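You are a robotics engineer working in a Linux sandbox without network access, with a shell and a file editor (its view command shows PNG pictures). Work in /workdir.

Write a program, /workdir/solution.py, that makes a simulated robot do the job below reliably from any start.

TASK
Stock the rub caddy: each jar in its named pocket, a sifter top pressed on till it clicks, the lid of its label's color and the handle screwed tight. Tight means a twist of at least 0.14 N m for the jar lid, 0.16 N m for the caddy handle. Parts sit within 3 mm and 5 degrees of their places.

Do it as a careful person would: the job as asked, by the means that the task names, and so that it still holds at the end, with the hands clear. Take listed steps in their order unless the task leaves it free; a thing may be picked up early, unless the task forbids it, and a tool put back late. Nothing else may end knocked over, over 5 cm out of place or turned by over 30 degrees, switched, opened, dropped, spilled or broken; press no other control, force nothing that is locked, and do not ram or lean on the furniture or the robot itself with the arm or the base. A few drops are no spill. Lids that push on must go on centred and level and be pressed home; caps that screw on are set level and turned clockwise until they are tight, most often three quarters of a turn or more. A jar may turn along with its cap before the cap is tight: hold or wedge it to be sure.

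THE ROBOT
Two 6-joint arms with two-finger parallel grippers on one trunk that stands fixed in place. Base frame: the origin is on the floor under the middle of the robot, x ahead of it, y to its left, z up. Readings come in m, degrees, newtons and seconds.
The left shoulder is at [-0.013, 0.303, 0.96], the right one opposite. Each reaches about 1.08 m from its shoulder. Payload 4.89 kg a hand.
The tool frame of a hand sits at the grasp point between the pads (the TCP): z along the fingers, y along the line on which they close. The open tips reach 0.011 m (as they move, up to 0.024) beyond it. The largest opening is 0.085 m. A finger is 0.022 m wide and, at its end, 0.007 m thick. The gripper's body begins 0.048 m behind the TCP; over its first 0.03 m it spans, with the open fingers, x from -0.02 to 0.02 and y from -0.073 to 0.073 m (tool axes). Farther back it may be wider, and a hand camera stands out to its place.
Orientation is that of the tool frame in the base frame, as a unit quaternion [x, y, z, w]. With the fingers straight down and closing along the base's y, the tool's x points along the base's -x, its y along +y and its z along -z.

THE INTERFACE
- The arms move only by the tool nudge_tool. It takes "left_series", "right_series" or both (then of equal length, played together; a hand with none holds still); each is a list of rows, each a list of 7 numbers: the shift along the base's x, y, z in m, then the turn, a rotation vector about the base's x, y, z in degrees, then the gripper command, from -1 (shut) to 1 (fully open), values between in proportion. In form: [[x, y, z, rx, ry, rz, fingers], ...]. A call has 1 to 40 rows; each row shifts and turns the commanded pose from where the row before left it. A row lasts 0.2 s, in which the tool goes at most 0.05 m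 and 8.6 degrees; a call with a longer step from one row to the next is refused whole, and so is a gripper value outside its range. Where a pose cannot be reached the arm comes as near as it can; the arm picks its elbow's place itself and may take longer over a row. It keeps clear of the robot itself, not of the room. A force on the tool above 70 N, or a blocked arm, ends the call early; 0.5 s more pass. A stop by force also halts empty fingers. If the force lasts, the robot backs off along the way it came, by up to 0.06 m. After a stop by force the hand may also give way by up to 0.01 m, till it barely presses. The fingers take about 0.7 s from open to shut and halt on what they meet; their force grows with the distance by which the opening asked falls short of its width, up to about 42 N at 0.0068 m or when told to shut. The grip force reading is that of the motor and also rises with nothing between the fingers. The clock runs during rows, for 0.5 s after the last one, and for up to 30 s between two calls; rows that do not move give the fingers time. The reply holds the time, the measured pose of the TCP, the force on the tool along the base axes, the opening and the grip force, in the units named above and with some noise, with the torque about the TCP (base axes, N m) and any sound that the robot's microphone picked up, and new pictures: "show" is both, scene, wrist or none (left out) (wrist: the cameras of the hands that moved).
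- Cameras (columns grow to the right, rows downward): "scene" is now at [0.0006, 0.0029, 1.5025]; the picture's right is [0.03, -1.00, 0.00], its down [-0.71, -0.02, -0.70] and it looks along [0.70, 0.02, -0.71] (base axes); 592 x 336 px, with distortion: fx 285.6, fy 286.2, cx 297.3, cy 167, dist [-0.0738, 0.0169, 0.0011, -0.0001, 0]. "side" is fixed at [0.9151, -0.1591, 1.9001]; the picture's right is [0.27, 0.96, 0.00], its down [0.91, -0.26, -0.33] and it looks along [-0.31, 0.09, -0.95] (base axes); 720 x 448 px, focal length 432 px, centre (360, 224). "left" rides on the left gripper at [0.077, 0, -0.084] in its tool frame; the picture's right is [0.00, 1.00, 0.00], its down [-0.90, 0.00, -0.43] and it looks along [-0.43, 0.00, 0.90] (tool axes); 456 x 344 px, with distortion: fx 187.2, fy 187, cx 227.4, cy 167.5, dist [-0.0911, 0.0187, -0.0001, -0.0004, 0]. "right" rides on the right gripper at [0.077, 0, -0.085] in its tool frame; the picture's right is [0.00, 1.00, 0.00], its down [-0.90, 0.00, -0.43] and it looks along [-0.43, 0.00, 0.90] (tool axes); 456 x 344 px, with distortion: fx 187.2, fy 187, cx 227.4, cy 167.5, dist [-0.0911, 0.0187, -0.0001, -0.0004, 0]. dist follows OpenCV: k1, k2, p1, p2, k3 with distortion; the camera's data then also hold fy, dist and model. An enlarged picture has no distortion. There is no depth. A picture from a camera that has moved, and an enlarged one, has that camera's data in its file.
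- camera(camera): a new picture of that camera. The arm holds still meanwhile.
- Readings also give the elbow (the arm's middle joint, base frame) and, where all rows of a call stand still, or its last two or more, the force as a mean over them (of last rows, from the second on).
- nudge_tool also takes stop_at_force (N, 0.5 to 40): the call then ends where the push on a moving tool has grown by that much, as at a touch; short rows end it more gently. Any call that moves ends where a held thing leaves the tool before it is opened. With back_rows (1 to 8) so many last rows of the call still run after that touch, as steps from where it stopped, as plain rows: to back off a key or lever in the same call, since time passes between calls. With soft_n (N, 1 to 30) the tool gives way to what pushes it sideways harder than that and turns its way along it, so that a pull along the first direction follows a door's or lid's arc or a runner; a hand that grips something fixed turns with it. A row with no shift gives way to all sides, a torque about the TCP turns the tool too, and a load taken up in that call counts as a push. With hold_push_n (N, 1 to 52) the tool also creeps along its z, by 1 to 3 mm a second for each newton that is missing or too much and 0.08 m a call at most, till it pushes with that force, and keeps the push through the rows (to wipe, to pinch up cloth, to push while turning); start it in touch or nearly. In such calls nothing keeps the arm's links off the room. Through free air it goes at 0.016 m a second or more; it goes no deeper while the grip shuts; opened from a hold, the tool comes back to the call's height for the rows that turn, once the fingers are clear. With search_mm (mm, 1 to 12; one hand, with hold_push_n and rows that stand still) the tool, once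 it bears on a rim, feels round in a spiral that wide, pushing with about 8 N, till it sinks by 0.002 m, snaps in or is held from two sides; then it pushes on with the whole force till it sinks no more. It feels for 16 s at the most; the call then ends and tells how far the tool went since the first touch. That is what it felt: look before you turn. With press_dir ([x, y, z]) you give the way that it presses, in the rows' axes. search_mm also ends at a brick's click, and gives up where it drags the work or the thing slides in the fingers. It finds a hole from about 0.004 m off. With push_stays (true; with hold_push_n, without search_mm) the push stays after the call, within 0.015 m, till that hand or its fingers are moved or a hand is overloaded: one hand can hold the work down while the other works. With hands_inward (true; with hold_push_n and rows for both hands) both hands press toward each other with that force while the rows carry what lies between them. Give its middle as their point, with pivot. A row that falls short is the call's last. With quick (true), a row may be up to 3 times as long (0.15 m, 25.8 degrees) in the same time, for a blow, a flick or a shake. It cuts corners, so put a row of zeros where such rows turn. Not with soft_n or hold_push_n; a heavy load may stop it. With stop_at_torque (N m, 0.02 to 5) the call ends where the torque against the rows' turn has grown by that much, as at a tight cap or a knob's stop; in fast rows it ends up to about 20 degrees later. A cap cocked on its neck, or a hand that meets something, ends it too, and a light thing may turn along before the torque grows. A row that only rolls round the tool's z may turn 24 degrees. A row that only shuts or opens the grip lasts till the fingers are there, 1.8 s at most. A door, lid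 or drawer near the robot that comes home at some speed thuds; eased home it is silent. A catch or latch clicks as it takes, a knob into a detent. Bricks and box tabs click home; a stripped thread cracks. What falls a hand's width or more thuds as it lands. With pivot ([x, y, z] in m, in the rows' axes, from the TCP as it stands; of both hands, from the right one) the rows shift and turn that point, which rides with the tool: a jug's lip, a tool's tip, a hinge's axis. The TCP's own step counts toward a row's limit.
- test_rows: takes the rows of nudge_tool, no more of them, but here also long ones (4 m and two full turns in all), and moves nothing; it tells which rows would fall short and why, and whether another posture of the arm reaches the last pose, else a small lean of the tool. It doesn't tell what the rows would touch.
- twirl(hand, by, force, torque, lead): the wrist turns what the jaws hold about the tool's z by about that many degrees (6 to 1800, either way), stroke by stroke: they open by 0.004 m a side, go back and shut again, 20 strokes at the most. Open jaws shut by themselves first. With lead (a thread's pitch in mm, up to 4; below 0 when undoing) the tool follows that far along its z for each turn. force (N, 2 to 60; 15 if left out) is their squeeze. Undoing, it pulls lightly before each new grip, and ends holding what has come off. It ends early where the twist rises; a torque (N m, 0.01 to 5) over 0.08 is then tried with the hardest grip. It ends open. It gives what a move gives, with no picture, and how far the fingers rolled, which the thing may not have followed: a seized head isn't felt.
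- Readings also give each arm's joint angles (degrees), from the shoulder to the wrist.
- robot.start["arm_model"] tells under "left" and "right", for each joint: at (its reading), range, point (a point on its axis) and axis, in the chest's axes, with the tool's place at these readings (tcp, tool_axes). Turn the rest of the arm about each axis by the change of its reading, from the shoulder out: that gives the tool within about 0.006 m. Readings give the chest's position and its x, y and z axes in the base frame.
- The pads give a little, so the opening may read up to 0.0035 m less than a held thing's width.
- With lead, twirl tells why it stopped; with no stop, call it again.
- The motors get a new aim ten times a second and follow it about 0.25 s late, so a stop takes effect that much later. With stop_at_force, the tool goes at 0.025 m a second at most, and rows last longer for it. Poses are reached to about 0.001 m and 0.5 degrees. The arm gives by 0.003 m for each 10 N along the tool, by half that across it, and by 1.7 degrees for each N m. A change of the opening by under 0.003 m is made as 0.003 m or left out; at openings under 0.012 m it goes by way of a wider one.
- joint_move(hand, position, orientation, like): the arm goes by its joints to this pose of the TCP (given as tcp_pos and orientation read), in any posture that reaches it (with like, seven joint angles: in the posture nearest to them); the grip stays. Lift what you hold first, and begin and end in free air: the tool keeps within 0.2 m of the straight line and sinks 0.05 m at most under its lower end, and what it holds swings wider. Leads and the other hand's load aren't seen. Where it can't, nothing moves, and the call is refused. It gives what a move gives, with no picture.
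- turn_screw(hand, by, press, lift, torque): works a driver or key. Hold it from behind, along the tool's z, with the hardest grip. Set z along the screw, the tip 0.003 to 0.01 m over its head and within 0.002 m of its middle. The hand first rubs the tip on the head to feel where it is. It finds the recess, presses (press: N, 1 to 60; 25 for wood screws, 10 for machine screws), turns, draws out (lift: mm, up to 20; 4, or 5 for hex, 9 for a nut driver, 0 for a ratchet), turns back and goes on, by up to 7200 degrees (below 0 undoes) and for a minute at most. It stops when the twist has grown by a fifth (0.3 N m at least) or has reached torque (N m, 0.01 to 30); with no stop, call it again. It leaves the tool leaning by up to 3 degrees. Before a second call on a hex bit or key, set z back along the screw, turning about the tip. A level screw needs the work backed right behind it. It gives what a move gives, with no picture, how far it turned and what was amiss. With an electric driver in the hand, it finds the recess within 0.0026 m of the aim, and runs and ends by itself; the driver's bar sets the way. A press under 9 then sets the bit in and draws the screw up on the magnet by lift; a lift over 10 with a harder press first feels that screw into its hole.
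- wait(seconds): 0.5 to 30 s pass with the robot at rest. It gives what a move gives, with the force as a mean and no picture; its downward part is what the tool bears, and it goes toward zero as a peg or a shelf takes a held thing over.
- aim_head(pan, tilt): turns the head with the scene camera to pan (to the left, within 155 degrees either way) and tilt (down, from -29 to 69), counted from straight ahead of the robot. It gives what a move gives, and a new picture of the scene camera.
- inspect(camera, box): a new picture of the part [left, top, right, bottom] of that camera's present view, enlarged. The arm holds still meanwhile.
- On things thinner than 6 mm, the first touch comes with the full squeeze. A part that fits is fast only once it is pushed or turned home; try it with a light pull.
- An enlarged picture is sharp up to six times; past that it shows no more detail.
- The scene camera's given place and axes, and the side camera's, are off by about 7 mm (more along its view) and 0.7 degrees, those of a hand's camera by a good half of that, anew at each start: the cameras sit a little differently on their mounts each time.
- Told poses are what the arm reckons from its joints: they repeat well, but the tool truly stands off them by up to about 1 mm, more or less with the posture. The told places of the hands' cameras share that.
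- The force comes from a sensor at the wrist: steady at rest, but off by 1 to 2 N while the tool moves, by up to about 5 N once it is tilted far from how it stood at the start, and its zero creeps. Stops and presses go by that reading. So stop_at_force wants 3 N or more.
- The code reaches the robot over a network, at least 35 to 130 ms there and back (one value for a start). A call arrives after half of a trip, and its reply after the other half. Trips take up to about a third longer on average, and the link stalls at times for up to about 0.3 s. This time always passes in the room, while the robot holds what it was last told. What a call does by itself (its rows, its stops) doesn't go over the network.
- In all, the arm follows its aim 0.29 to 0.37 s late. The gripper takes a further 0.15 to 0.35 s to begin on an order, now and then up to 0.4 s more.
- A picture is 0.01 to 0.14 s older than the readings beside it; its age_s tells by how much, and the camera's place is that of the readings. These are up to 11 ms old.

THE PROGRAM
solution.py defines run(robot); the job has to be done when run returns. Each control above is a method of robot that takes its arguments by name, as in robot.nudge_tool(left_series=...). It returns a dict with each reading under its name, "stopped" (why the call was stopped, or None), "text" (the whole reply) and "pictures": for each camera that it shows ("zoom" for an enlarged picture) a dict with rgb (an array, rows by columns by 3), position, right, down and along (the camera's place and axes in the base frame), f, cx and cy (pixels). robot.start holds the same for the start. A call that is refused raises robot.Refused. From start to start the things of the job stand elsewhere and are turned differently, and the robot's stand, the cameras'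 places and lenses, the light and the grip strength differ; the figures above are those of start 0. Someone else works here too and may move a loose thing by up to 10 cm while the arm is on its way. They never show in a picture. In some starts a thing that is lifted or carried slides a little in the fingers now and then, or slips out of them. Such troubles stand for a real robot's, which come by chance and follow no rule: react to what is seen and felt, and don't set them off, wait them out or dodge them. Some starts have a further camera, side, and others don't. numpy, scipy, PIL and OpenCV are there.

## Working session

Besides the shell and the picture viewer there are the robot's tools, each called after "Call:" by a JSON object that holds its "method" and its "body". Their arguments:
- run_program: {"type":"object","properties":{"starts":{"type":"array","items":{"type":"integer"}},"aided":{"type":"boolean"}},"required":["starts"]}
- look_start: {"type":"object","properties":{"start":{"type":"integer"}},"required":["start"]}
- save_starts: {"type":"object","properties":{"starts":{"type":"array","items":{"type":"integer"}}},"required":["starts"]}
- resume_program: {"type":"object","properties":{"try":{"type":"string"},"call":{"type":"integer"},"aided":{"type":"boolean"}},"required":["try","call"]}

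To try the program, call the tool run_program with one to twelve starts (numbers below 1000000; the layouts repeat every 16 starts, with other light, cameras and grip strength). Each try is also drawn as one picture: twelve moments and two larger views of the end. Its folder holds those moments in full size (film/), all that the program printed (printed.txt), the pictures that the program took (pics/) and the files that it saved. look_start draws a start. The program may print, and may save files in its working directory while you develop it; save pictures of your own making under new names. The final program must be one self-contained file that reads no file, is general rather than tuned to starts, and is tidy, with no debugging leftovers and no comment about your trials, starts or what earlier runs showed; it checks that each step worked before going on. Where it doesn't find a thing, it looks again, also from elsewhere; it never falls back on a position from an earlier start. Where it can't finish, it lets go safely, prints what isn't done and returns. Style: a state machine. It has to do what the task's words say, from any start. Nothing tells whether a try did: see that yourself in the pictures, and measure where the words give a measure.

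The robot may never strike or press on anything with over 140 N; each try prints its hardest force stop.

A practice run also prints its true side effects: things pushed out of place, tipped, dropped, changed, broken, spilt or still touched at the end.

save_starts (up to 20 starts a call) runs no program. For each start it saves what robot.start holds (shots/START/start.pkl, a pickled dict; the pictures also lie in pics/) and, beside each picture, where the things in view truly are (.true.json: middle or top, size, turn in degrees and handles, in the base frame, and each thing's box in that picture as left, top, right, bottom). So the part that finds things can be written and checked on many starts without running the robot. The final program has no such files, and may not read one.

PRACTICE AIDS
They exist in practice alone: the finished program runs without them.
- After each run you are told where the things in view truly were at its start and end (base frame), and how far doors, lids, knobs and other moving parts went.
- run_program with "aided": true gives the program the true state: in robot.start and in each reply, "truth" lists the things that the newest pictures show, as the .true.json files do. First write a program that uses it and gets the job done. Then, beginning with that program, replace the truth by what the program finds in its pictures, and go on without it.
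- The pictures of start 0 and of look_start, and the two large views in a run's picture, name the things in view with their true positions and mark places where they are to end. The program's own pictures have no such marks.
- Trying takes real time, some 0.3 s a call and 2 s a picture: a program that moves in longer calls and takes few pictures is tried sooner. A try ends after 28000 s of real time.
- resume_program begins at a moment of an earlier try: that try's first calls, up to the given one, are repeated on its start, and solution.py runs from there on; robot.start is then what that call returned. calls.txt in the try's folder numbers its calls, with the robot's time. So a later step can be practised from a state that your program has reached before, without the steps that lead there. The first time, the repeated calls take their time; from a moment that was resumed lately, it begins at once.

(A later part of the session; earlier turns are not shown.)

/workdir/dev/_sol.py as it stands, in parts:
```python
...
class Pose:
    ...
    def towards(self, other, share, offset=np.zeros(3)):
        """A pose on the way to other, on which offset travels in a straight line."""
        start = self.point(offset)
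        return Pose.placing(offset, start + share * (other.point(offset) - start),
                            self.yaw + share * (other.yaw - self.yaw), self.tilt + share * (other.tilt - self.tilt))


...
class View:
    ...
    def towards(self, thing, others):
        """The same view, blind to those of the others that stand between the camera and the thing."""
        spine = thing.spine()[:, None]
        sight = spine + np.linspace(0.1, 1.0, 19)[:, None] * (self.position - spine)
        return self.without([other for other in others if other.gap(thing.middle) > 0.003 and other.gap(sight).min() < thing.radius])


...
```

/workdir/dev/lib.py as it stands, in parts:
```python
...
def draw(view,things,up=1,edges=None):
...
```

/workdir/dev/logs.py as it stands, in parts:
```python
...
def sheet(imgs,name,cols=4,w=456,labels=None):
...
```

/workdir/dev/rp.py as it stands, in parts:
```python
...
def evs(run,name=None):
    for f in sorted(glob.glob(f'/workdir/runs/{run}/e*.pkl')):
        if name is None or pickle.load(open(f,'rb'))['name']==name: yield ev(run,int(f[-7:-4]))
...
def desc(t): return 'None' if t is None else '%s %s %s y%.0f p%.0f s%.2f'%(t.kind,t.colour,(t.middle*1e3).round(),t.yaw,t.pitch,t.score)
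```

```bash
cd /workdir; for s in 336 337 339 341; do echo "== $s"; grep -E "^\[|loose jar|loose handle" runs/028_start$s/out.txt | grep -vE "twist|stopped|tight|done$" | awk '!/loose/ || !/p0.0 s(1.00|0.9).*tilt 0/ && !/handle.*s(1.00|0.9)/' | cut -c1-125 | awk '{k=$0; sub(/^\[ *[0-9]+ s\]/,"",k); sub(/\[.*/,"",k); c[k]++; if (c[k]<=2 || /drop/) print}' | head -42; done
```

```text
== 336
    loose jar red [ 691. -341.  910.] y-112 p0.0 s0.87 err [ 0.4 -0.7  0.5] dy 0.1 tilt 0
[drop] jar after 2 rows
[  110 s] the jar of pocket PORK: the part has slipped out of the fingers
    loose jar blue [768.  94. 931.] y239 p90.0 s0.90 err [ 0.3  0.3 -0.6] dy -0.5 tilt 90
    loose jar red [ 691. -341.  910.] y-112 p0.0 s0.87 err [ 0.4 -0.7  0.5] dy 0.1 tilt 0
[drop] jar after 2 rows
[  162 s] the jar of pocket CHICKEN: the part has slipped out of the fingers
    loose jar blue [768.  94. 931.] y239 p90.0 s0.90 err [ 0.3  0.3 -0.6] dy -0.5 tilt 90
[drop] jar after 3 rows
[  216 s] the jar of pocket BEEF: the part has slipped out of the fingers
[drop] jar after 1 rows
[  275 s] the jar of pocket LAMB: the part has slipped out of the fingers
    loose jar green [898. 131. 932.] y170 p90.0 s0.84 err [-0.   0.3  0. ] dy 14.7 tilt 90
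[  323 s] the jar of pocket CHICKEN: the part is not where it was
    loose jar green [898. 131. 932.] y170 p90.0 s0.84 err [-0.   0.3  0. ] dy 14.7 tilt 90
[  456 s] the jar of pocket CHICKEN: the part is not where it was
[  691 s] the jar of pocket BEEF: something has been moved
[  728 s] the jar of pocket BEEF: something has been moved
[  986 s] the jar of pocket BEEF: the part is not where it was
[ 1214 s] the jar of pocket BEEF: the part is not where it was
[ 1386 s] the jar of pocket LAMB: the hands cannot get at it
[ 1410 s] the jar of pocket LAMB: the hands cannot get at it
[drop] sifter after 2 rows
[ 1484 s] the sifter of pocket PORK: the part has slipped out of the fingers
[drop] lid after 2 rows
[ 1567 s] the lid of pocket PORK: the part has slipped out of the fingers
[ 1705 s] the handle: the hands cannot get at it
[ 1807 s] the handle: the hands cannot get at it
[ 1887 s] not done: the jar of pocket BEEF, the jar of pocket CHICKEN, the jar of pocket LAMB, the sifter of pocket BEEF, the
== 337
    loose handle  [410. 326. 920.] y-96 p90.0 s0.87 err [-0.2  0.9 -0.4] dy 0.0 tilt 84
[drop] jar after 3 rows
[   58 s] the jar of pocket BEEF: the part has slipped out of the fingers
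    loose handle  [410. 326. 920.] y-96 p90.0 s0.87 err [-0.2  0.9 -0.4] dy 0.0 tilt 84
[drop] jar after 3 rows
[   96 s] the jar of pocket PORK: the part has slipped out of the fingers
[drop] jar after 1 rows
[  133 s] the jar of pocket CHICKEN: the part has slipped out of the fingers
[drop] jar after 2 rows
[  178 s] the jar of pocket LAMB: the part has slipped out of the fingers
[  223 s] the jar of pocket BEEF: the part has slipped out of the fingers
[  406 s] the jar of pocket BEEF: not found, looking again
[  473 s] the jar of pocket BEEF: not found, looking again
    loose jar red [607. 316. 931.] y26 p93.1 s0.64 err [ -6.3  -8.3 -10.8] dy -1.6 tilt 90
[  570 s] the jar of pocket BEEF: the part is not where it was
[drop] sifter after 3 rows
[  669 s] the sifter of pocket PORK: the part has slipped out of the fingers
[  750 s] the sifter of pocket PORK: the part is not where it was
    loose jar red [605. 316. 932.] y27 p90.0 s0.62 err [-8.8 -8.9 -6.8] dy -1.2 tilt 90
[  837 s] the sifter of pocket PORK: the part is not where it was
[ 1122 s] the sifter of pocket CHICKEN: the part is not where it was
[ 1194 s] the sifter of pocket CHICKEN: the part is not where it was
[drop] sifter after 2 rows
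[ 1397 s] the sifter of pocket CHICKEN: the part has slipped out of the fingers
[ 1623 s] the sifter of pocket LAMB: the part is not where it was
[ 1704 s] the sifter of pocket LAMB: the part is not where it was
[drop] lid after 3 rows
[ 2181 s] the lid of pocket PORK: the part has slipped out of the fingers
[ 2343 s] the lid of pocket PORK: it does not go on
[ 2511 s] the lid of pocket PORK: it does not go on
[drop] handle after 1 rows
[ 2781 s] the handle: the part has slipped out of the fingers
[ 2844 s] the handle: not found, looking again
[ 2914 s] the handle: not found, looking again
== 339
    loose jar blue [821. 168. 910.] y115 p0.0 s0.88 err [0.8 0.3 0.5] dy -0.3 tilt 0
    loose jar green [744. 133. 910.] y65 p0.0 s0.87 err [-0.1  1.1  0.5] dy 0.1 tilt 0
    loose handle  [ 798. -312.  926.] y8 p90.0 s0.84 err [-0.8  0.4  0.6] dy 0.0 tilt 90
[drop] jar after 1 rows
[   72 s] the jar of pocket LAMB: the part has slipped out of the fingers
    loose jar blue [821. 168. 910.] y115 p0.0 s0.88 err [0.8 0.3 0.5] dy -0.3 tilt 0
    loose handle  [ 798. -312.  926.] y8 p90.0 s0.84 err [-0.8  0.4  0.6] dy 0.0 tilt 90
[drop] jar after 2 rows
[  115 s] the jar of pocket BEEF: the part has slipped out of the fingers
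[drop] jar after 1 rows
[  165 s] the jar of pocket PORK: the part has slipped out of the fingers
[drop] jar after 3 rows
[  216 s] the jar of pocket CHICKEN: the part has slipped out of the fingers
    loose jar yellow [ 845. -477.  929.] y171 p90.0 s0.89 err [-0.8 -1.1 -2.8] dy 0.6 tilt 90
[  300 s] the jar of pocket PORK: the hands cannot get at it
    loose jar yellow [ 845. -477.  929.] y171 p90.0 s0.89 err [-0.7 -1.2 -2.8] dy 0.6 tilt 90
[  319 s] the jar of pocket PORK: the hands cannot get at it
[  365 s] the jar of pocket CHICKEN: the hands cannot get at it
[  386 s] the jar of pocket CHICKEN: the hands cannot get at it
[drop] sifter after 1 rows
[  450 s] the sifter of pocket BEEF: the part has slipped out of the fingers
[drop] sifter after 3 rows
[  524 s] the sifter of pocket LAMB: the part has slipped out of the fingers
[  714 s] the sifter of pocket LAMB: it does not go on
[  912 s] the sifter of pocket LAMB: it does not go on
[drop] lid after 1 rows
[ 1074 s] the lid of pocket LAMB: the part has slipped out of the fingers
[drop] lid after 1 rows
[ 1191 s] the lid of pocket BEEF: the part has slipped out of the fingers
[drop] handle after 3 rows
[ 1504 s] the handle: the part has slipped out of the fingers
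[ 1930 s] not done: the jar of pocket PORK, the jar of pocket CHICKEN, the sifter of pocket PORK, the sifter of pocket CHICKE
== 341
[drop] jar after 2 rows
[   78 s] the jar of pocket PORK: the part has slipped out of the fingers
[survey] 12 of 13
[drop] jar after 1 rows
[  230 s] the jar of pocket LAMB: the part has slipped out of the fingers
    loose jar green [813. -49. 967.] y-18 p111.1 s0.51 err [ 3.1 -0.2 -5.3] dy 2.5 tilt 53
[drop] jar after 3 rows
[  378 s] the jar of pocket CHICKEN: the part has slipped out of the fingers
    loose jar yellow [ 620. -263.  932.] y80 p90.0 s0.90 err [ 0.9 -0.7 -0.2] dy -0.0 tilt 90
    loose jar green [710. -18. 945.] y163 p85.7 s0.62 err [-10.4   3.3  -6.4] dy 3.2 tilt 53
    loose jar blue [797. 257. 941.] y25 p90.0 s0.53 err [ 9.7 -4.2  2. ] dy -1.3 tilt 90
[drop] jar after 3 rows
[  524 s] the jar of pocket BEEF: the part has slipped out of the fingers
    loose jar yellow [ 619. -264.  931.] y80 p90.0 s0.90 err [-0.  -1.7 -0.6] dy 0.0 tilt 90
    loose jar red [ 841. -390.  935.] y226 p90.0 s0.80 err [-0.   1.7  0.9] dy -2.1 tilt 88
[  637 s] the jar of pocket BEEF: the hands cannot get at it
    loose jar red [ 842. -392.  934.] y227 p90.0 s0.85 err [ 0.  -0.1 -0.1] dy -1.3 tilt 88
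[  769 s] the jar of pocket BEEF: the hands cannot get at it
[ 1067 s] the jar of pocket CHICKEN: the hands cannot get at it
[ 1188 s] the jar of pocket CHICKEN: the hands cannot get at it
[ 1473 s] the jar of pocket LAMB: the hands cannot get at it
[ 1601 s] the jar of pocket LAMB: the hands cannot get at it
[ 1736 s] the jar of pocket PORK: not found, looking again
[ 1876 s] the jar of pocket PORK: not found, looking again
    loose jar blue [797. 257. 941.] y25 p90.0 s0.53 err [ 9.7 -4.4  2. ] dy -1.3 tilt 90
[ 2072 s] the jar of pocket PORK: it does not sit as it should
[ 2089 s] the jar of pocket PORK: it does not sit as it should
[drop] handle after 3 rows
[ 2257 s] the handle: the part has slipped out of the fingers
[ 2653 s] not done: the jar of pocket BEEF, the jar of pocket PORK, the jar of pocket CHICKEN, the jar of pocket LAMB, the si
```

```bash
cd /workdir/dev; cat > t17.py <<'E'
from rp import *
ims=[];lab=[];seen=[]
for run in ('028_start336','028_start337','028_start339','028_start341'):
  for d in evs(run,'measure'):
    p=d['args'][1]
    if d['result'] is None or p.lying and p.kind=='jar':
        if any(np.linalg.norm(p.at-q)<.004 for q in seen): continue
        seen.append(p.at); v=d['views'][-1].towards(p,d['args'][2])
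        ims.append(draw(v,[d['result'] or p],1)); lab.append('%s %d %s'%(run[-3:],d['n'],desc(d['result'])[-14:])); print(run,d['n'],desc(p),'->',desc(d['result']))
sheet(ims[:16],'a',4,380,lab)
E
python t17.py
```

```text
028_start336 32 jar yellow [ 814. -337.  958.] y-103 p0 s0.98 -> None
028_start336 40 jar blue [793. 135. 931.] y239 p90 s0.90 -> jar blue [793. 134. 934.] y239 p90 s0.89
028_start336 96 jar red [ 760. -317.  933.] y-65 p90 s0.63 -> None
028_start336 114 jar red [ 752. -302.  936.] y-69 p90 s0.63 -> None
028_start337 73 jar red [564. 295. 928.] y26 p93 s0.64 -> None
028_start337 95 sifter  [358. 724. 914.] y126 p0 s0.55 -> None
028_start337 117 sifter  [712. 321. 914.] y-40 p0 s0.88 -> None
028_start337 199 sifter  [498. 443. 914.] y65 p0 s0.56 -> None
028_start341 71 jar green [767. -34. 942.] y-19 p98 s0.59 -> jar green [769. -37. 956.] y-20 p106 s0.60
028_start341 73 jar green [769. -37. 956.] y-20 p106 s0.59 -> jar green [773. -38. 957.] y-19 p125 s0.97
028_start341 113 jar green [770. -35. 950.] y-17 p110 s0.52 -> jar green [773. -38. 957.] y-19 p125 s0.97
028_start341 151 jar blue [753. 237. 941.] y25 p90 s0.53 -> jar blue [754. 238. 941.] y25 p90 s0.51
```

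View /workdir/view/a.png

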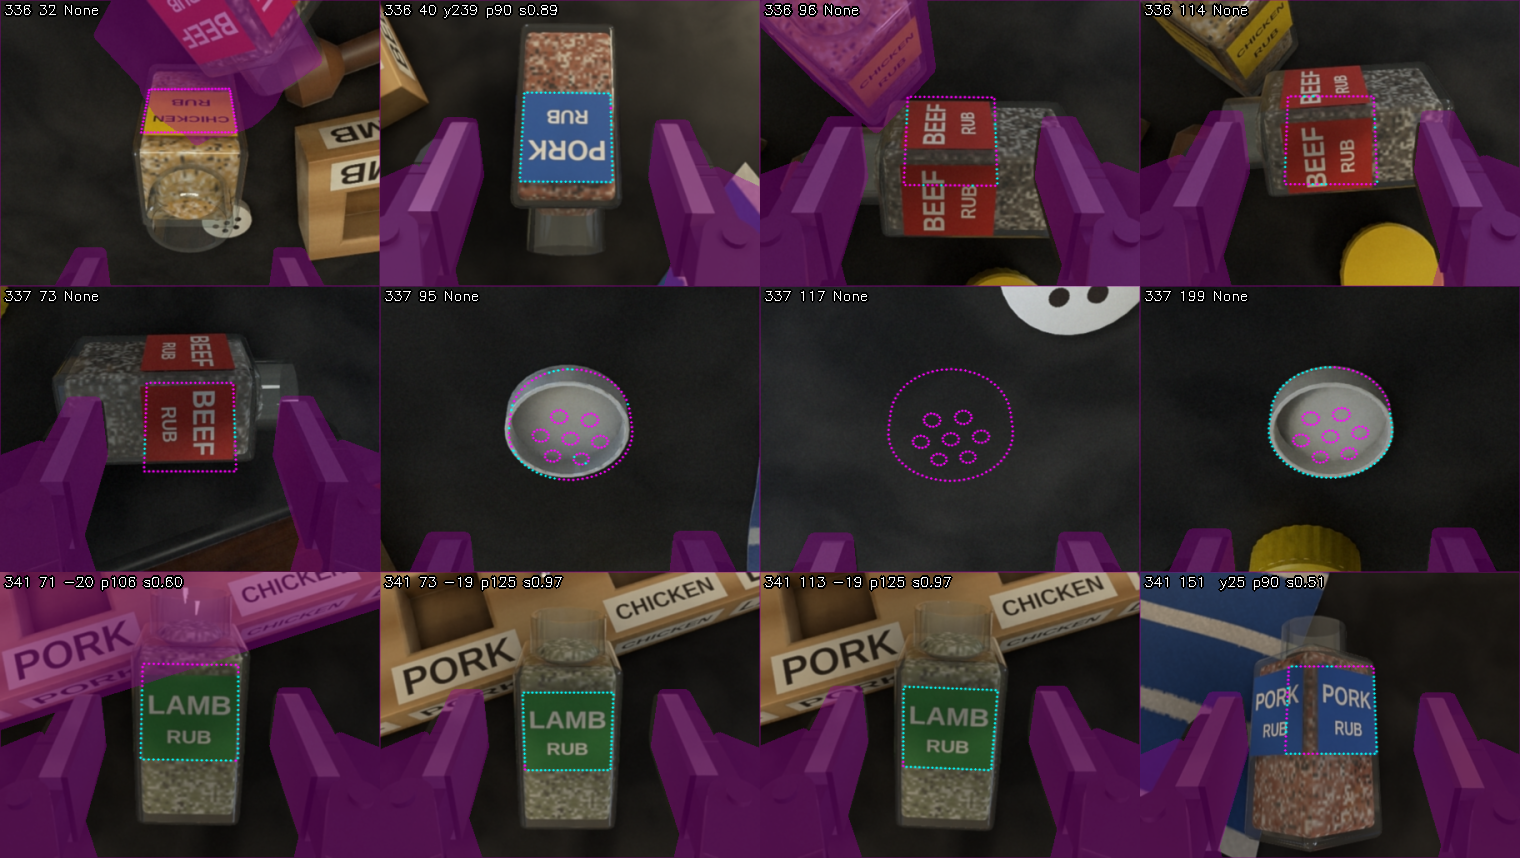

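```bash
cd /workdir/dev; cat > t17.py <<'E'
from rp import *
ims=[];lab=[]
for run in ('028_start337',):
  for d in evs(run):
    if d['name'] in('measure','measure_grip') and d['args'][1].kind=='lid' and len(ims)<6:
        if d['name']=='measure_grip' and lab and 'grip' in lab[-1]: continue
        ims.append((d['views'][-1].rgb*255).astype(np.uint8)); lab.append('%s %d %s'%(run[-3:],d['n'],d['name']))
for run in ('026_start327','026_start331','026_start342'):
  for d in list(evs(run,'measure'))[8:10]:
        ims.append((d['views'][-1].rgb*255).astype(np.uint8)); lab.append('%s %d %s'%(run[-3:],d['n'],d['name']))
sheet(ims[:12],'a',4,380,lab)
E
python t17.py
```

```text
Traceback (most recent call last):
  File "/workdir/dev/t17.py", line 4, in <module>
    for d in evs(run):
             ~~~^^^^^
  File "/workdir/dev/rp.py", line 21, in evs
    if name is None or pickle.load(open(f,'rb'))['name']==name: yield ev(run,int(f[-7:-4]))
                                                                      ~~^^^^^^^^^^^^^^^^^^^
  File "/workdir/dev/rp.py", line 13, in ev
    h=d['args'][0]
      ~~~~~~~~~^^^
IndexError: list index out of range
```

View /workdir/view/a.png

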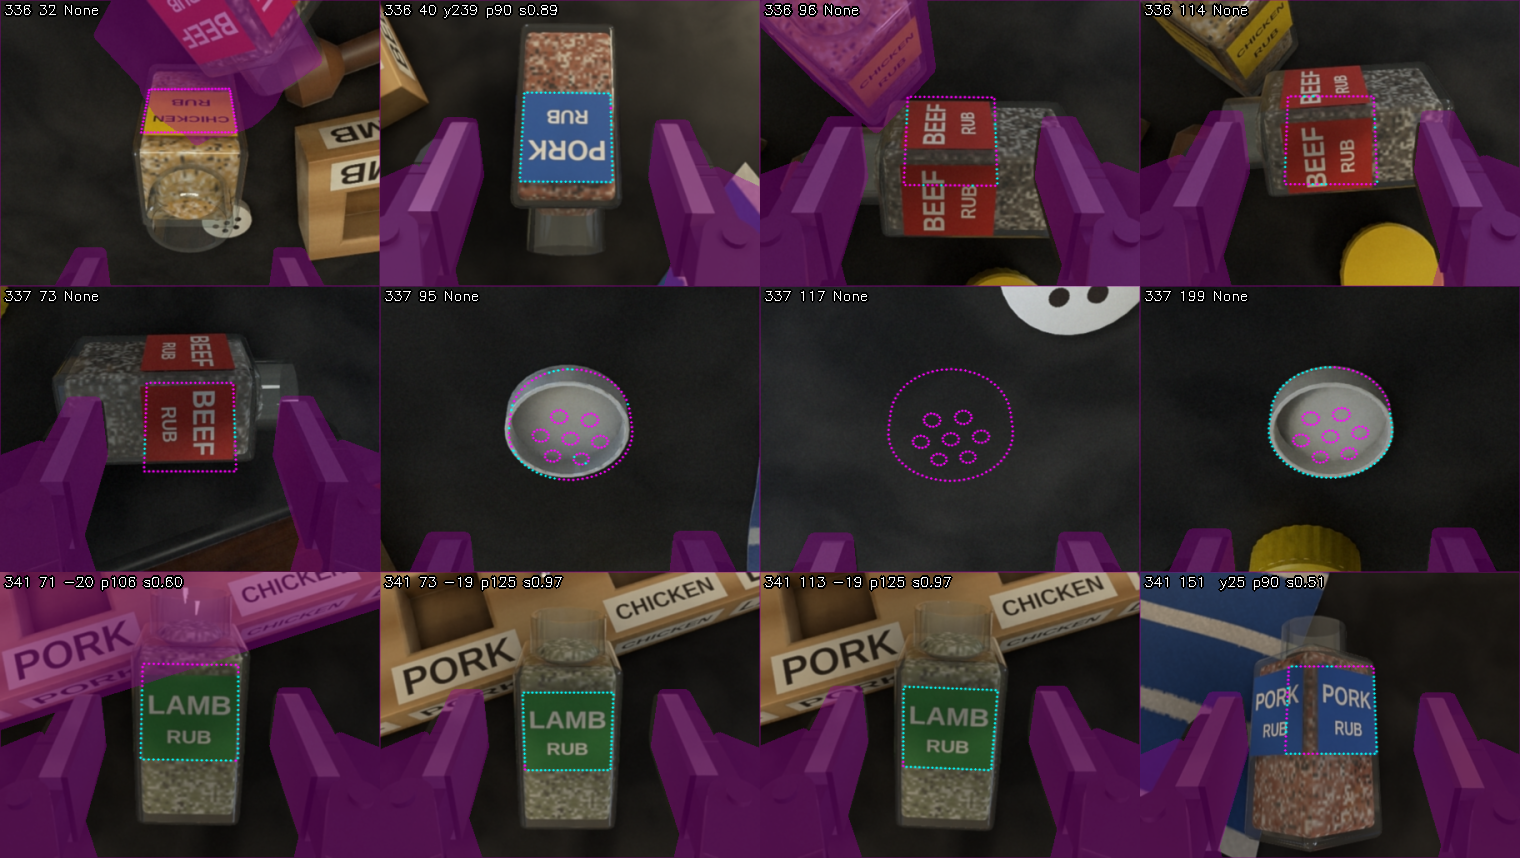

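```bash
cd /workdir; ls; ls dev dev/src; wc -l dev/src/*; cat dev/mk.sh
```

```text
dev
pics
runs
shots
solution.py
start0
view
dev:
_sol.py
base.py
cam.py
e1.py
e2.py
ed.py
h_cock.py
h_drop.py
k.py
lib.py
logs.py
lst.py
map.py
mk.sh
mont.py
mounts.pkl
rp.py
src
st.py
t1.py
t10.py
t11.py
t12.py
t13.py
t14.py
t15.py
t16.py
t17.py
t2.py
t3.py
t4.py
t5.py
t6.py
t7.py
t8.py
t9.py
t_conv.py
t_plan.py
t_reach.py
truth.py

dev/src:
a_head.py
b_world.py
c_eyes.py
c_see.py
c_truth.py
d_job.py
e_dev.py
e_run.py
e_x1.py
   266 dev/src/a_head.py
   278 dev/src/b_world.py
   358 dev/src/c_eyes.py
   323 dev/src/c_see.py
    93 dev/src/c_truth.py
   578 dev/src/d_job.py
    74 dev/src/e_dev.py
     4 dev/src/e_run.py
    18 dev/src/e_x1.py
  1992 total
#!/bin/bash
# mk.sh tail [until] [hookfile]
cd /workdir/dev/src; cat a_head.py b_world.py c_see.py c_eyes.py d_job.py e_$1.py > /workdir/solution.py; cd /workdir
[ -n "$2" ] && sed -i "s/^UNTIL=1e9/UNTIL=$2/" solution.py
[ -n "$3" ] && sed -i "/#HOOK/r /workdir/dev/$3" solution.py
python -c "import solution" && wc -l solution.py; python -m pyflakes solution.py 2>/dev/null
```

```bash
cd /workdir/dev/src; cat a_head.py b_world.py
```

```text
"""Stock the rub caddy: jars into their named pockets, then sifters, lids and the handle.

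Everything is found with the cameras. The head finds the caddy, the hand cameras survey the counter,
and each part, grip and seat is measured from close by just before it is used. The job runs as a
state machine (class Job); a step that does not check out is undone and tried again.

Lengths are in metres and angles in degrees, in the robot's base frame.
"""
import copy
import itertools
import math
from dataclasses import dataclass, field, replace

import cv2
import numpy as np
from scipy.optimize import least_squares, linear_sum_assignment
from scipy.spatial.transform import Rotation

UP = np.array([0.0, 0.0, 1.0])
COUNTER = 0.910                      # height of the work top

# The parts. Heights count from a part's own bottom.
CADDY_SIZE = np.array([0.360, 0.090, 0.036])
POCKET_ALONG = (-0.1345, -0.0575, 0.0575, 0.1345)
POCKET_ACROSS = 0.007                # pockets and stud lie this far off the middle, away from the labels
POCKET_FLOOR = 0.012
JAR_WIDTH, JAR_SHOULDER, JAR_HEIGHT = 0.044, 0.081, 0.097
SIFTER_RADIUS, SIFTER_HEIGHT = 0.018, 0.009
LID_RADIUS, LID_HEIGHT = 0.022, 0.020
HANDLE_LENGTH, HANDLE_RADIUS = 0.133, 0.015
STUD_RADIUS, STUD_HEIGHT = 0.004, 0.014
NAME_HALF_LENGTH, NAME_ACROSS = 0.0325, (-0.041, -0.021)       # the name tags on top of the caddy
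LABEL_OUT, LABEL_HALF_WIDTH, LABEL_SPAN = 0.0225, 0.01815, (0.0338, 0.0698)     # on each face of a jar
HOLE_RING, HOLE_RADIUS = 0.00885, 0.0024                       # the sifter's holes
HOLE_TURNS = np.arange(-25.0, 35.0, 10.0)                      # turns to try them in; they repeat every 60 degrees
# Profiles of the turned parts, as (radius, height); the handle's in three convex pieces.
SIFTER_PROFILE = ((0.01828, 0.0), (0.01828, 0.0081), (0.01735, 0.009))
LID_PROFILE = ((0.02225, 0.0002), (0.02225, 0.0183), (0.0205, 0.0199))
HANDLE_PIECES = (((0.015, 0.0), (0.015, 0.0152), (0.00815, 0.0277)),
                 ((0.00815, 0.0277), (0.007, 0.1045)),
                 ((0.007, 0.1045), (0.015, 0.1125), (0.015, 0.1264), (0.0095, 0.1322)))
NAMES = ("BEEF", "PORK", "CHICKEN", "LAMB")
COLOURS = ("red", "blue", "yellow", "green")


# ---------------------------------------------------------------------------------------------- geometry

def wrap(angle, period=360.0):
    return (angle + period / 2) % period - period / 2


def heading(yaw):
    return np.array([math.cos(math.radians(yaw)), math.sin(math.radians(yaw)), 0.0])


def bearing(vector):
    return math.degrees(math.atan2(vector[1], vector[0]))


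def flat_distance(a, b):
    return math.hypot(a[0] - b[0], a[1] - b[1])


def turn(yaw, pitch=0.0):
    """Rotation by pitch (x rises for a positive one) and then by yaw about the vertical."""
    cy, sy = math.cos(math.radians(yaw)), math.sin(math.radians(yaw))
    cp, sp = math.cos(math.radians(pitch)), math.sin(math.radians(pitch))
    return np.array([[cy * cp, -sy, -cy * sp], [sy * cp, cy, -sy * sp], [sp, 0.0, cp]])


@dataclass(frozen=True)
class Pose:
    """A pose of a hand whose fingers close along a level line and lean towards yaw by tilt."""
    at: np.ndarray
    yaw: float
    tilt: float

    @property
    def axes(self):
        return turn(self.yaw, self.tilt) * [-1.0, 1.0, -1.0]

    @staticmethod
    def placing(offset, point, yaw, tilt):
        """The pose that brings offset (tool frame) to point."""
        return Pose(point - Pose(point, yaw, tilt).axes @ offset, yaw, tilt)

    def point(self, offset):
        return self.at + np.asarray(offset) @ self.axes.T

    def offset(self, point):
        return (np.asarray(point) - self.at) @ self.axes

    def shifted(self, shift):
        return replace(self, at=self.at + shift)

    def towards(self, other, share, offset=np.zeros(3)):
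        """A pose on the way to other, on which offset travels in a straight line."""
        start = self.point(offset)
        return Pose.placing(offset, start + share * (other.point(offset) - start),
                            self.yaw + share * (other.yaw - self.yaw), self.tilt + share * (other.tilt - self.tilt))


# ---------------------------------------------------------------------------------------------- the arms

UPPER_ARM, FOREARM, WRIST_SIDEWAYS, WRIST_LINK, HAND_LENGTH = 0.425, 0.392, 0.134, 0.100, 0.2418
FULL_OPENING = 0.085
SHUT = 0.0


def arm_base(side):
    return np.array([0.06, 0.42 if side == "left" else -0.42, 0.96])


@dataclass
class Posture:
    slack: float                     # how much farther the arm could stretch
    heading: float
    roll: float                      # the last joint
    links: np.ndarray                # points along the wrist and the forearm


def posture(side, pose):
    """How the arm stands in this pose, or None if it cannot get there."""
    sign = 1.0 if side == "right" else -1.0
    axes, base = pose.axes, arm_base(side)
    wrist = pose.at - HAND_LENGTH * axes[:, 2] - base
    radius = math.hypot(wrist[0], wrist[1])
    if radius < 0.27:
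        return None
    yaw = bearing(wrist) - sign * math.degrees(math.asin(WRIST_SIDEWAYS / radius))
    ahead, left = heading(yaw), heading(yaw + 90.0)
    if abs(axes[:, 2] @ left) > 0.88:
        return None
    link = np.cross(axes[:, 2], left)
    link /= np.linalg.norm(link)
    bend = wrist - WRIST_LINK * link
    out, rise = bend @ ahead, bend[2]
    span = math.hypot(out, rise)
    slack = UPPER_ARM + FOREARM - span
    roll = math.degrees(math.atan2(axes[:, 1] @ link, -axes[:, 0] @ link))
    if slack < 0.003 or span < 0.18 or abs(roll) > 172.0:
        return None
    lift = math.atan2(rise, out) + math.acos((UPPER_ARM ** 2 + span ** 2 - FOREARM ** 2) / (2 * UPPER_ARM * span))
    elbow = UPPER_ARM * (math.cos(lift) * ahead + math.sin(lift) * UP)
    end = out * ahead + rise * UP
    links = [wrist + 0.06 * axes[:, 2], wrist, bend, (bend + end) / 2] + [end + k * (elbow - end) for k in (0, 0.15, 0.3)]
    return Posture(slack, yaw, roll, base + np.array(links))


def within_reach(side, pose):
    """The pose itself, or the nearest one behind it that the arm reaches."""
    inward = (arm_base(side) - pose.at) * [1, 1, 0]
    inward /= np.linalg.norm(inward)
    back = -heading(pose.yaw)
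    for way in ([back] if back @ inward > 0.7 else []) + [inward]:
        for distance in np.arange(0.0, 0.4, 0.004):
            nearer = pose.shifted(distance * way)
            if posture(side, nearer):
                return nearer
    return pose


def tip_length(opening):
    """How far the finger tips stand out beyond the TCP."""
    return float(np.interp(opening, [0.02, 0.036, 0.044, 0.06, 0.085], [0.0243, 0.0232, 0.0222, 0.0193, 0.011]))


class Hand:
    """One arm. It keeps track of the commanded pose, since the robot takes only steps from it."""

    def __init__(self, robot, side):
        self.robot, self.side = robot, side
        self.reply = robot.start
        self.opening = FULL_OPENING
        self.clicks = 0                  # how many have been heard while this hand moved
        self.pose = Pose(np.zeros(3), 0.0, 0.0)
        self.axes = np.eye(3)
        self.sync()

    def read(self, name):
        return np.array(self.reply[f"{self.side}_{name}"], float)

    @property
    def width(self):
        return float(self.read("width"))

    def measured(self):
        """Position and axes of the tool as the arm reports them."""
        return self.read("tcp_pos"), Rotation.from_quat(self.read("orientation")).as_matrix()

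    def point(self, offset):
        at, axes = self.measured()
        return at + axes @ offset

    def sync(self):
        at, self.axes = self.measured()
        pose = Pose(at, bearing(self.axes[:, 1]) - 90.0, math.degrees(math.atan2(-self.axes[2, 0], -self.axes[2, 2])))
        self.pose = self.unwound(pose)

    def unwound(self, pose):
        """The same pose with its yaw counted as the last joint counts it."""
        wrist = pose.at - HAND_LENGTH * pose.axes[:, 2] - arm_base(self.side)
        sideways = math.degrees(math.asin(min(1.0, WRIST_SIDEWAYS / math.hypot(wrist[0], wrist[1]))))
        middle = bearing(wrist) - (sideways if self.side == "right" else -sideways)
        return replace(pose, yaw=middle + wrap(pose.yaw - middle))

    def line(self, start, end, step=0.045, angle=7.0, offset=np.zeros(3)):
        """Poses, one for each row, that lead from start to end."""
        distance = max(np.linalg.norm(end.at - start.at), np.linalg.norm(end.point(offset) - start.point(offset)))
        rows = math.ceil(max(distance / step, math.hypot(end.yaw - start.yaw, end.tilt - start.tilt) / angle, 1e-6))
        return [start.towards(end, k / rows, offset) for k in range(1, rows + 1)]

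    def play(self, poses, opening=None, **options):
        """Go through the poses, a row for each. False if something stopped the hand on the way."""
        self.opening = self.opening if opening is None else opening
        fingers = float(np.clip(2 * self.opening / FULL_OPENING - 1, -1, 1))
        for first in range(0, len(poses), 40):
            rows = []
            for pose in poses[first:first + 40]:
                shift = pose.at - self.pose.at
                swing = Rotation.from_matrix(pose.axes @ self.axes.T).as_rotvec(degrees=True)
                parts = math.ceil(max(np.linalg.norm(shift) / 0.0495, np.linalg.norm(swing) / 8.5, 1e-6))
                rows += [[*map(float, shift / parts), *map(float, swing / parts), fingers]] * parts
                self.pose, self.axes = pose, pose.axes
            for row in range(0, len(rows), 40):
                self.reply = self.robot.nudge_tool(**{f"{self.side}_series": rows[row:row + 40]}, **options)
                sounds = self.reply["text"].partition("heard")[2].partition("\n")[0]
                self.clicks += "snap" in sounds or "click" in sounds
                if self.reply["stopped"]:
                    self.sync()
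                    return False
        at, axes = self.measured()
        swing = Rotation.from_matrix(axes @ self.axes.T).as_rotvec()
        if np.linalg.norm(at - self.pose.at) > 0.0015 or np.linalg.norm(swing) > 0.014:
            self.sync()
        else:
            self.pose = self.pose.shifted(0.3 * (at - self.pose.at))
            self.axes = Rotation.from_rotvec(0.3 * swing).as_matrix() @ self.axes
        return True

    def move(self, pose, opening=None, step=0.045, angle=7.0, offset=np.zeros(3), **options):
        pose = replace(pose, yaw=self.pose.yaw + self.unwound(pose).yaw - self.unwound(self.pose).yaw)
        return self.play(self.line(self.pose, pose, step, angle, offset), opening, **options)

    def reach(self, pose, offset=np.zeros(3), within=0.001):
        """Move to pose, and make up for what the reading says is amiss."""
        for _ in range(3):
            if not self.move(pose, offset=offset) or np.linalg.norm(self.point(offset) - pose.point(offset)) < within:
                break
            self.sync()

    def grip(self, opening):
        self.play([self.pose], opening)
        return self.width

    def travel(self, goal, height, opening=None, **options):
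        """Rise to height, cross over and come down on goal."""
        start, goal = self.unwound(self.pose), self.unwound(goal)
        above_start = start.shifted(max(0.0, height - start.at[2]) * UP)
        above_goal = goal.shifted(max(0.0, height - goal.at[2]) * UP)
        poses = []
        for a, b in ((start, above_start), (above_start, above_goal), (above_goal, goal)):
            if np.linalg.norm(b.at - a.at) > 1e-6 or (a.yaw, a.tilt) != (b.yaw, b.tilt):
                poses += poses[-1:] + [within_reach(self.side, pose) for pose in self.line(a, b, step=0.04)]
        return self.play(poses + poses[-1:] or [goal], opening, **options)


# ---------------------------------------------------------------------------------------------- the things

# Solids as (round, half length, half width, bottom, top), for keeping clear of them.
SOLIDS = {
    "caddy": [(False, CADDY_SIZE[0] / 2, CADDY_SIZE[1] / 2, 0.0, CADDY_SIZE[2])],
    "jar": [(False, JAR_WIDTH / 2, JAR_WIDTH / 2, 0.0, JAR_SHOULDER), (True, 0.018, 0.018, 0.0, JAR_HEIGHT)],
    "sifter": [(True, SIFTER_RADIUS, SIFTER_RADIUS, 0.0, SIFTER_HEIGHT)],
    "lid": [(True, LID_RADIUS, LID_RADIUS, 0.0, LID_HEIGHT)],
    "handle": [(True, 0.015, 0.015, 0.0, 0.024), (True, 0.008, 0.008, 0.0, 0.133), (True, 0.015, 0.015, 0.108, 0.133)],
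}
# Where each part's bottom ends, above the counter.
SEAT_HEIGHT = {"jar": POCKET_FLOOR, "sifter": 0.102, "lid": 0.095, "handle": CADDY_SIZE[2]}
# Spots at which a part can be held, as (height over its bottom, width).
KNOB = (0.1195, 2 * HANDLE_RADIUS)
SPOTS = {"jar": [(0.066, JAR_WIDTH)], "sifter": [(SIFTER_HEIGHT / 2, 2 * SIFTER_RADIUS)], "lid": [(LID_HEIGHT / 2, 2 * LID_RADIUS)],
         "handle": [(0.068, 0.0155), (0.042, 0.016), (0.092, 0.0145), (0.009, 2 * HANDLE_RADIUS), KNOB]}


@dataclass(eq=False)
class Thing:
    """A part: the middle of its bottom, and its turn. With a pitch of 90 it lies with its bottom towards yaw."""
    kind: str
    at: np.ndarray
    yaw: float = 0.0
    pitch: float = 0.0
    colour: str = ""
    score: float = 0.0               # how well the pictures bear it out
    spin: float = 0.0                # about its own axis

    @property
    def axes(self):
        return turn(self.yaw, self.pitch) @ turn(self.spin)

    @property
    def length(self):
        return max(solid[4] for solid in SOLIDS[self.kind])

    @property
    def radius(self):
        return max(solid[1] for solid in SOLIDS[self.kind])

    @property
    def middle(self):
        return self.point([0.0, 0.0, self.length / 2])

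    @property
    def upright(self):
        return abs(self.pitch) < 30.0

    @property
    def lying(self):
        return abs(abs(self.pitch) - 90.0) < 30.0

    def point(self, offset):
        return self.at + np.asarray(offset) @ self.axes.T

    def gap(self, points):
        """The distance of each point from the thing, below 0 inside it."""
        local = (points - self.at) @ self.axes
        gaps = []
        for is_round, half_x, half_y, bottom, top in SOLIDS[self.kind]:
            sides = ([np.hypot(local[..., 0], local[..., 1]) - half_x] if is_round
                     else [abs(local[..., 0]) - half_x, abs(local[..., 1]) - half_y])
            sides = np.array(sides + [abs(local[..., 2] - (bottom + top) / 2) - (top - bottom) / 2])
            gaps.append(np.linalg.norm(np.maximum(sides, 0), axis=0) + np.minimum(sides.max(axis=0), 0))
        return np.min(gaps, axis=0)

    def spine(self):
        return self.point(np.outer(np.linspace(0, self.length, 7), UP))


def seat_of(caddy, kind, pocket):
    """The part as it is to end."""
    along = 0.0 if kind == "handle" else POCKET_ALONG[pocket]
    return Thing(kind, caddy.point([along, POCKET_ACROSS, SEAT_HEIGHT[kind]]), caddy.yaw)


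@dataclass(frozen=True)
class Grip:
    """How a part sits in the fingers: its bottom in the tool frame, and the tool's tilt at which it is upright."""
    offset: np.ndarray
    lean: float
    width: float

    def pose(self, point, yaw, pitch=0.0):
        return Pose.placing(self.offset, point, yaw, self.lean + pitch)


def grasp(thing, yaw, tilt, spot):
    """The pose and grip that take the thing at this spot."""
    pitch = thing.pitch if abs(wrap(yaw - thing.yaw)) < 90 else -thing.pitch
    held_at, width = spot
    if thing.kind == "jar" and thing.upright:
        pose = Pose(thing.point([0.0, 0.0, 0.076]), yaw, tilt)
    else:
        centre = thing.point([0.0, 0.0, held_at])
        lowest = centre[2] - 0.013 if thing.lying else centre[2] - thing.length / 2 + (0.006 if thing.kind == "lid" else 0.002)
        edge = math.copysign(0.011 if thing.lying else 0.008, tilt) if tilt else 0.0
        height = max(lowest, COUNTER + 0.002) + (0.011 - abs(edge)) * abs(math.sin(math.radians(tilt)))
        pose = Pose.placing(np.array([edge, 0.0, tip_length(width)]), np.array([*centre[:2], height]), yaw, tilt)
    return pose, Grip(pose.offset(thing.at), wrap(tilt - pitch), width)


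def hand_outline(opening):
    """Points on the hand's surface in the tool frame, and which of them belong to the pads."""
    tip, half = tip_length(opening), opening / 2
    pads = [(x, side * (half + thick), tip - back) for side in (-1, 1) for x in (-0.011, 0.0, 0.011)
            for back, thick in ((0.0, 0.0), (0.0, 0.007), (0.012, 0.008), (0.025, 0.011), (0.037, 0.015))]
    body = [(x, side * y, z) for side in (-1, 1) for x in (-0.02, 0.0, 0.02)
            for y, z in ((half + 0.030, tip - 0.050), (half + 0.015, tip - 0.046), (0.012, -0.048), (0.0, -0.048))]
    body += [(x, y, z) for x in (-0.012, 0.012) for y in (-0.065, 0.065) for z in (-0.065, -0.09)]
    body += [(*(0.038 * heading(angle)[:2]), z) for angle in range(0, 360, 30) for z in (-0.075, -0.11, -0.15)]
    body += list(itertools.product((0.045, 0.065, 0.083, 0.101), (-0.018, 0.0, 0.018), (-0.12, -0.086)))
    body += list(itertools.product((-0.053,), (-0.02, 0.02), (-0.125, -0.083)))
    return np.array(pads + body), np.arange(len(pads) + len(body)) < len(pads)


def clearance(side, pose, opening, obstacles, target=None):
    """The least gap between the arm and the counter or the obstacles; -1 if the pose is out of reach."""
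    stance = posture(side, pose)
    if stance is None:
        return -1.0
    outline, is_pad = hand_outline(opening)
    points = np.vstack([pose.point(outline), stance.links])
    girth = np.r_[np.zeros(len(outline)), np.full(len(stance.links), 0.055)]
    is_body = np.r_[~is_pad, np.ones(len(stance.links), bool)]
    least = (points[:, 2] - girth - COUNTER)[is_body].min()
    if points[:, 2].min() < COUNTER + 0.001:
        return -1.0
    for thing in obstacles:
        if flat_distance(thing.at, pose.at) < 0.45:
            least = min(least, (thing.gap(points) - girth).min())
    if target is not None:
        least = min(least, (target.gap(points) - girth)[is_body].min())
    return float(least)


# ---------------------------------------------------------------------------------------------- planning

SIDES = ("left", "right")
TILTS = (20.0, 0.0, 30.0, 37.0, 45.0)
TAKING_ROOM, LEAVING_ROOM = 0.011, 0.007     # how much wider than the part the fingers stand


@dataclass
class Plan:
    """One carry: how the part is taken, and how the hand stands where it is put."""
    side: str
    spot: tuple
    pick: Pose
    grip: Grip
    goal: Thing
    yaw: float
    cost: float
    seats: bool = True


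def tightness(gap):
    """A cost that grows as a gap shrinks."""
    return math.inf if gap < 0.0015 else max(0.0, 0.012 - gap) * 100


def off_heading(side, pose):
    return abs(wrap(pose.yaw - bearing(pose.at - arm_base(side))))


def best_pick(side, thing, tilt, spot, obstacles, lean=None):
    """The cheapest (cost, pose, grip) that takes the thing with this tilt, and with this lean if one is asked."""
    if thing.lying:
        yaws = thing.yaw + np.array([0.0, 180.0])
    else:
        yaws = thing.yaw + np.arange(0.0, 360.0, 90.0 if thing.kind == "jar" else 12.0)
    best = (math.inf, None, None)
    for yaw in yaws:
        pose, grip = grasp(thing, yaw, tilt, spot)
        if lean is not None and abs(wrap(grip.lean - lean)) > 15:
            continue
        cost = off_heading(side, pose) / 150
        if cost < best[0] and posture(side, pose.shifted(0.015 * UP)):
            cost += 0.5 * (posture(side, pose.shifted(0.04 * UP)) is None)
            cost += tightness(clearance(side, pose, grip.width + TAKING_ROOM, obstacles, thing))
            if cost < best[0]:
                best = (cost, pose, grip)
    return best


def stroke_range(side, grip, goal, yaw, obstacles):
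    """The yaws round this one through which the hand can turn a seated cap or handle."""
    def free(angle):
        return (clearance(side, grip.pose(goal.at, angle), grip.width + LEAVING_ROOM, obstacles) > 0.002
                and posture(side, grip.pose(goal.at + 0.008 * UP, angle)).slack > 0.005
                if posture(side, grip.pose(goal.at + 0.008 * UP, angle)) else False)
    low = high = yaw
    while yaw - low < 100 and free(low - 5):
        low -= 5
    while high - yaw < 100 and free(high + 5):
        high += 5
    return low, high


def best_put(side, grip, goal, obstacles, seats):
    """The cheapest (cost, yaw) with which the hand brings the held part to goal."""
    if not seats:
        yaws = np.arange(0.0, 360.0, 30.0) if goal.upright else [goal.yaw]
    elif goal.kind == "jar":
        yaws = goal.yaw + np.arange(0.0, 360.0, 90.0)
    else:
        yaws = goal.yaw + np.array([side + swing for side in (90.0, 270.0) for swing in (0, -12, 12, -24, 24, -36, 36)])
    best = (math.inf, None)
    for yaw in yaws:
        pose = grip.pose(goal.at, yaw, goal.pitch)
        above = posture(side, pose.shifted((0.032 if goal.kind != "sifter" else 0.02) * UP))
        cost = off_heading(side, pose) / 150 + (abs(wrap(yaw - goal.yaw - 90, 180)) / 100 if seats else 0.0)
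        if above is None or cost >= best[0]:
            continue
        cost += max(0.0, 0.02 - above.slack) * 30 + tightness(clearance(side, pose, grip.width + LEAVING_ROOM, obstacles))
        if cost < best[0]:
            best = (cost, yaw)
    if seats and best[1] is not None and goal.kind in ("lid", "handle"):
        low, high = stroke_range(side, grip, goal, best[1], obstacles)
        best = (best[0] + (40 / (high - low) if high - low >= 45 else math.inf), best[1])
    return best


def plan_seating(thing, goal, obstacles):
    """The cheapest single carry that seats the thing, or None."""
    best = None
    lying = thing.lying
    if not lying and not thing.upright or thing.kind == "handle" and thing.point(KNOB[0] * UP)[2] < COUNTER + 0.011:
        return None
    spot = SPOTS[thing.kind][-1]
    for side, lean in itertools.product(SIDES, (45.0, 37.0) if lying else TILTS):
        tilt = lean - 90 if lying else lean
        cost, pick, grip = best_pick(side, thing, tilt, spot, obstacles, lean)
        cost += abs(lean - (45 if lying else 20)) / 60
        if cost < (best.cost if best else math.inf):
            more, yaw = best_put(side, grip, goal, obstacles, True)
            if cost + more < (best.cost if best else math.inf):
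                best = Plan(side, spot, pick, grip, goal, yaw, cost + more)
    return best


def reachable(thing, obstacles):
    return any(best_pick(side, thing, tilt, spot, obstacles)[0] < 1.2 for spot in SPOTS[thing.kind] for tilt in TILTS for side in SIDES)


def plan_shifting(thing, places, obstacles, usable):
    """A carry to the best free place of the counter at which usable(thing there) holds, or None."""
    tilts = np.arange(-44.0, 45.0, 4.0) if thing.upright or thing.kind == "handle" else (-45.0,)
    picks = []
    for side, tilt, (rank, spot) in itertools.product(SIDES, tilts, enumerate(SPOTS[thing.kind])):
        cost, pick, grip = best_pick(side, thing, tilt, spot, obstacles)
        if pick and thing.point(spot[0] * UP)[2] > COUNTER + min(0.005, thing.length / 4):
            picks.append((cost + abs(tilt - 10) / 80 + 0.15 * rank, len(picks), side, spot, pick, grip))
    picks = [pick for side in SIDES for pick in sorted(pick for pick in picks if pick[2] == side)[:2]]
    for place, (cost, _, side, spot, pick, grip) in itertools.product(places, sorted(picks)):
        for goal in resting(thing, place, side, pick.tilt - grip.lean, thing.lying):
            if min(other.gap(goal.spine()).min() for other in obstacles) < thing.radius + 0.02:
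                continue
            more, yaw = best_put(side, grip, goal, obstacles, False)
            if more < 1.2 and usable(replace(goal, yaw=yaw)):
                return Plan(side, spot, pick, grip, replace(goal, yaw=yaw), yaw, cost + more, seats=False)
    return None


def resting(thing, place, side, pitch, lying):
    """Ways to leave the thing at place: the handle lying, any other part a quarter turn nearer to upright."""
    ahead = bearing(place - arm_base(side))
    if thing.kind == "handle":
        pitch, yaws = math.copysign(90.0, wrap(pitch)), ahead + np.array([0.0, 45, -45, 90, -90, 135, -135])
    elif thing.upright or lying:
        return [replace(thing, at=place, pitch=0.0)]
    else:
        pitch, yaws = -90.0, [ahead]
    return [replace(thing, at=place + thing.radius * UP - turn(yaw, pitch)[:, 2] * thing.length / 2, yaw=yaw, pitch=pitch)
            for yaw in yaws]
```

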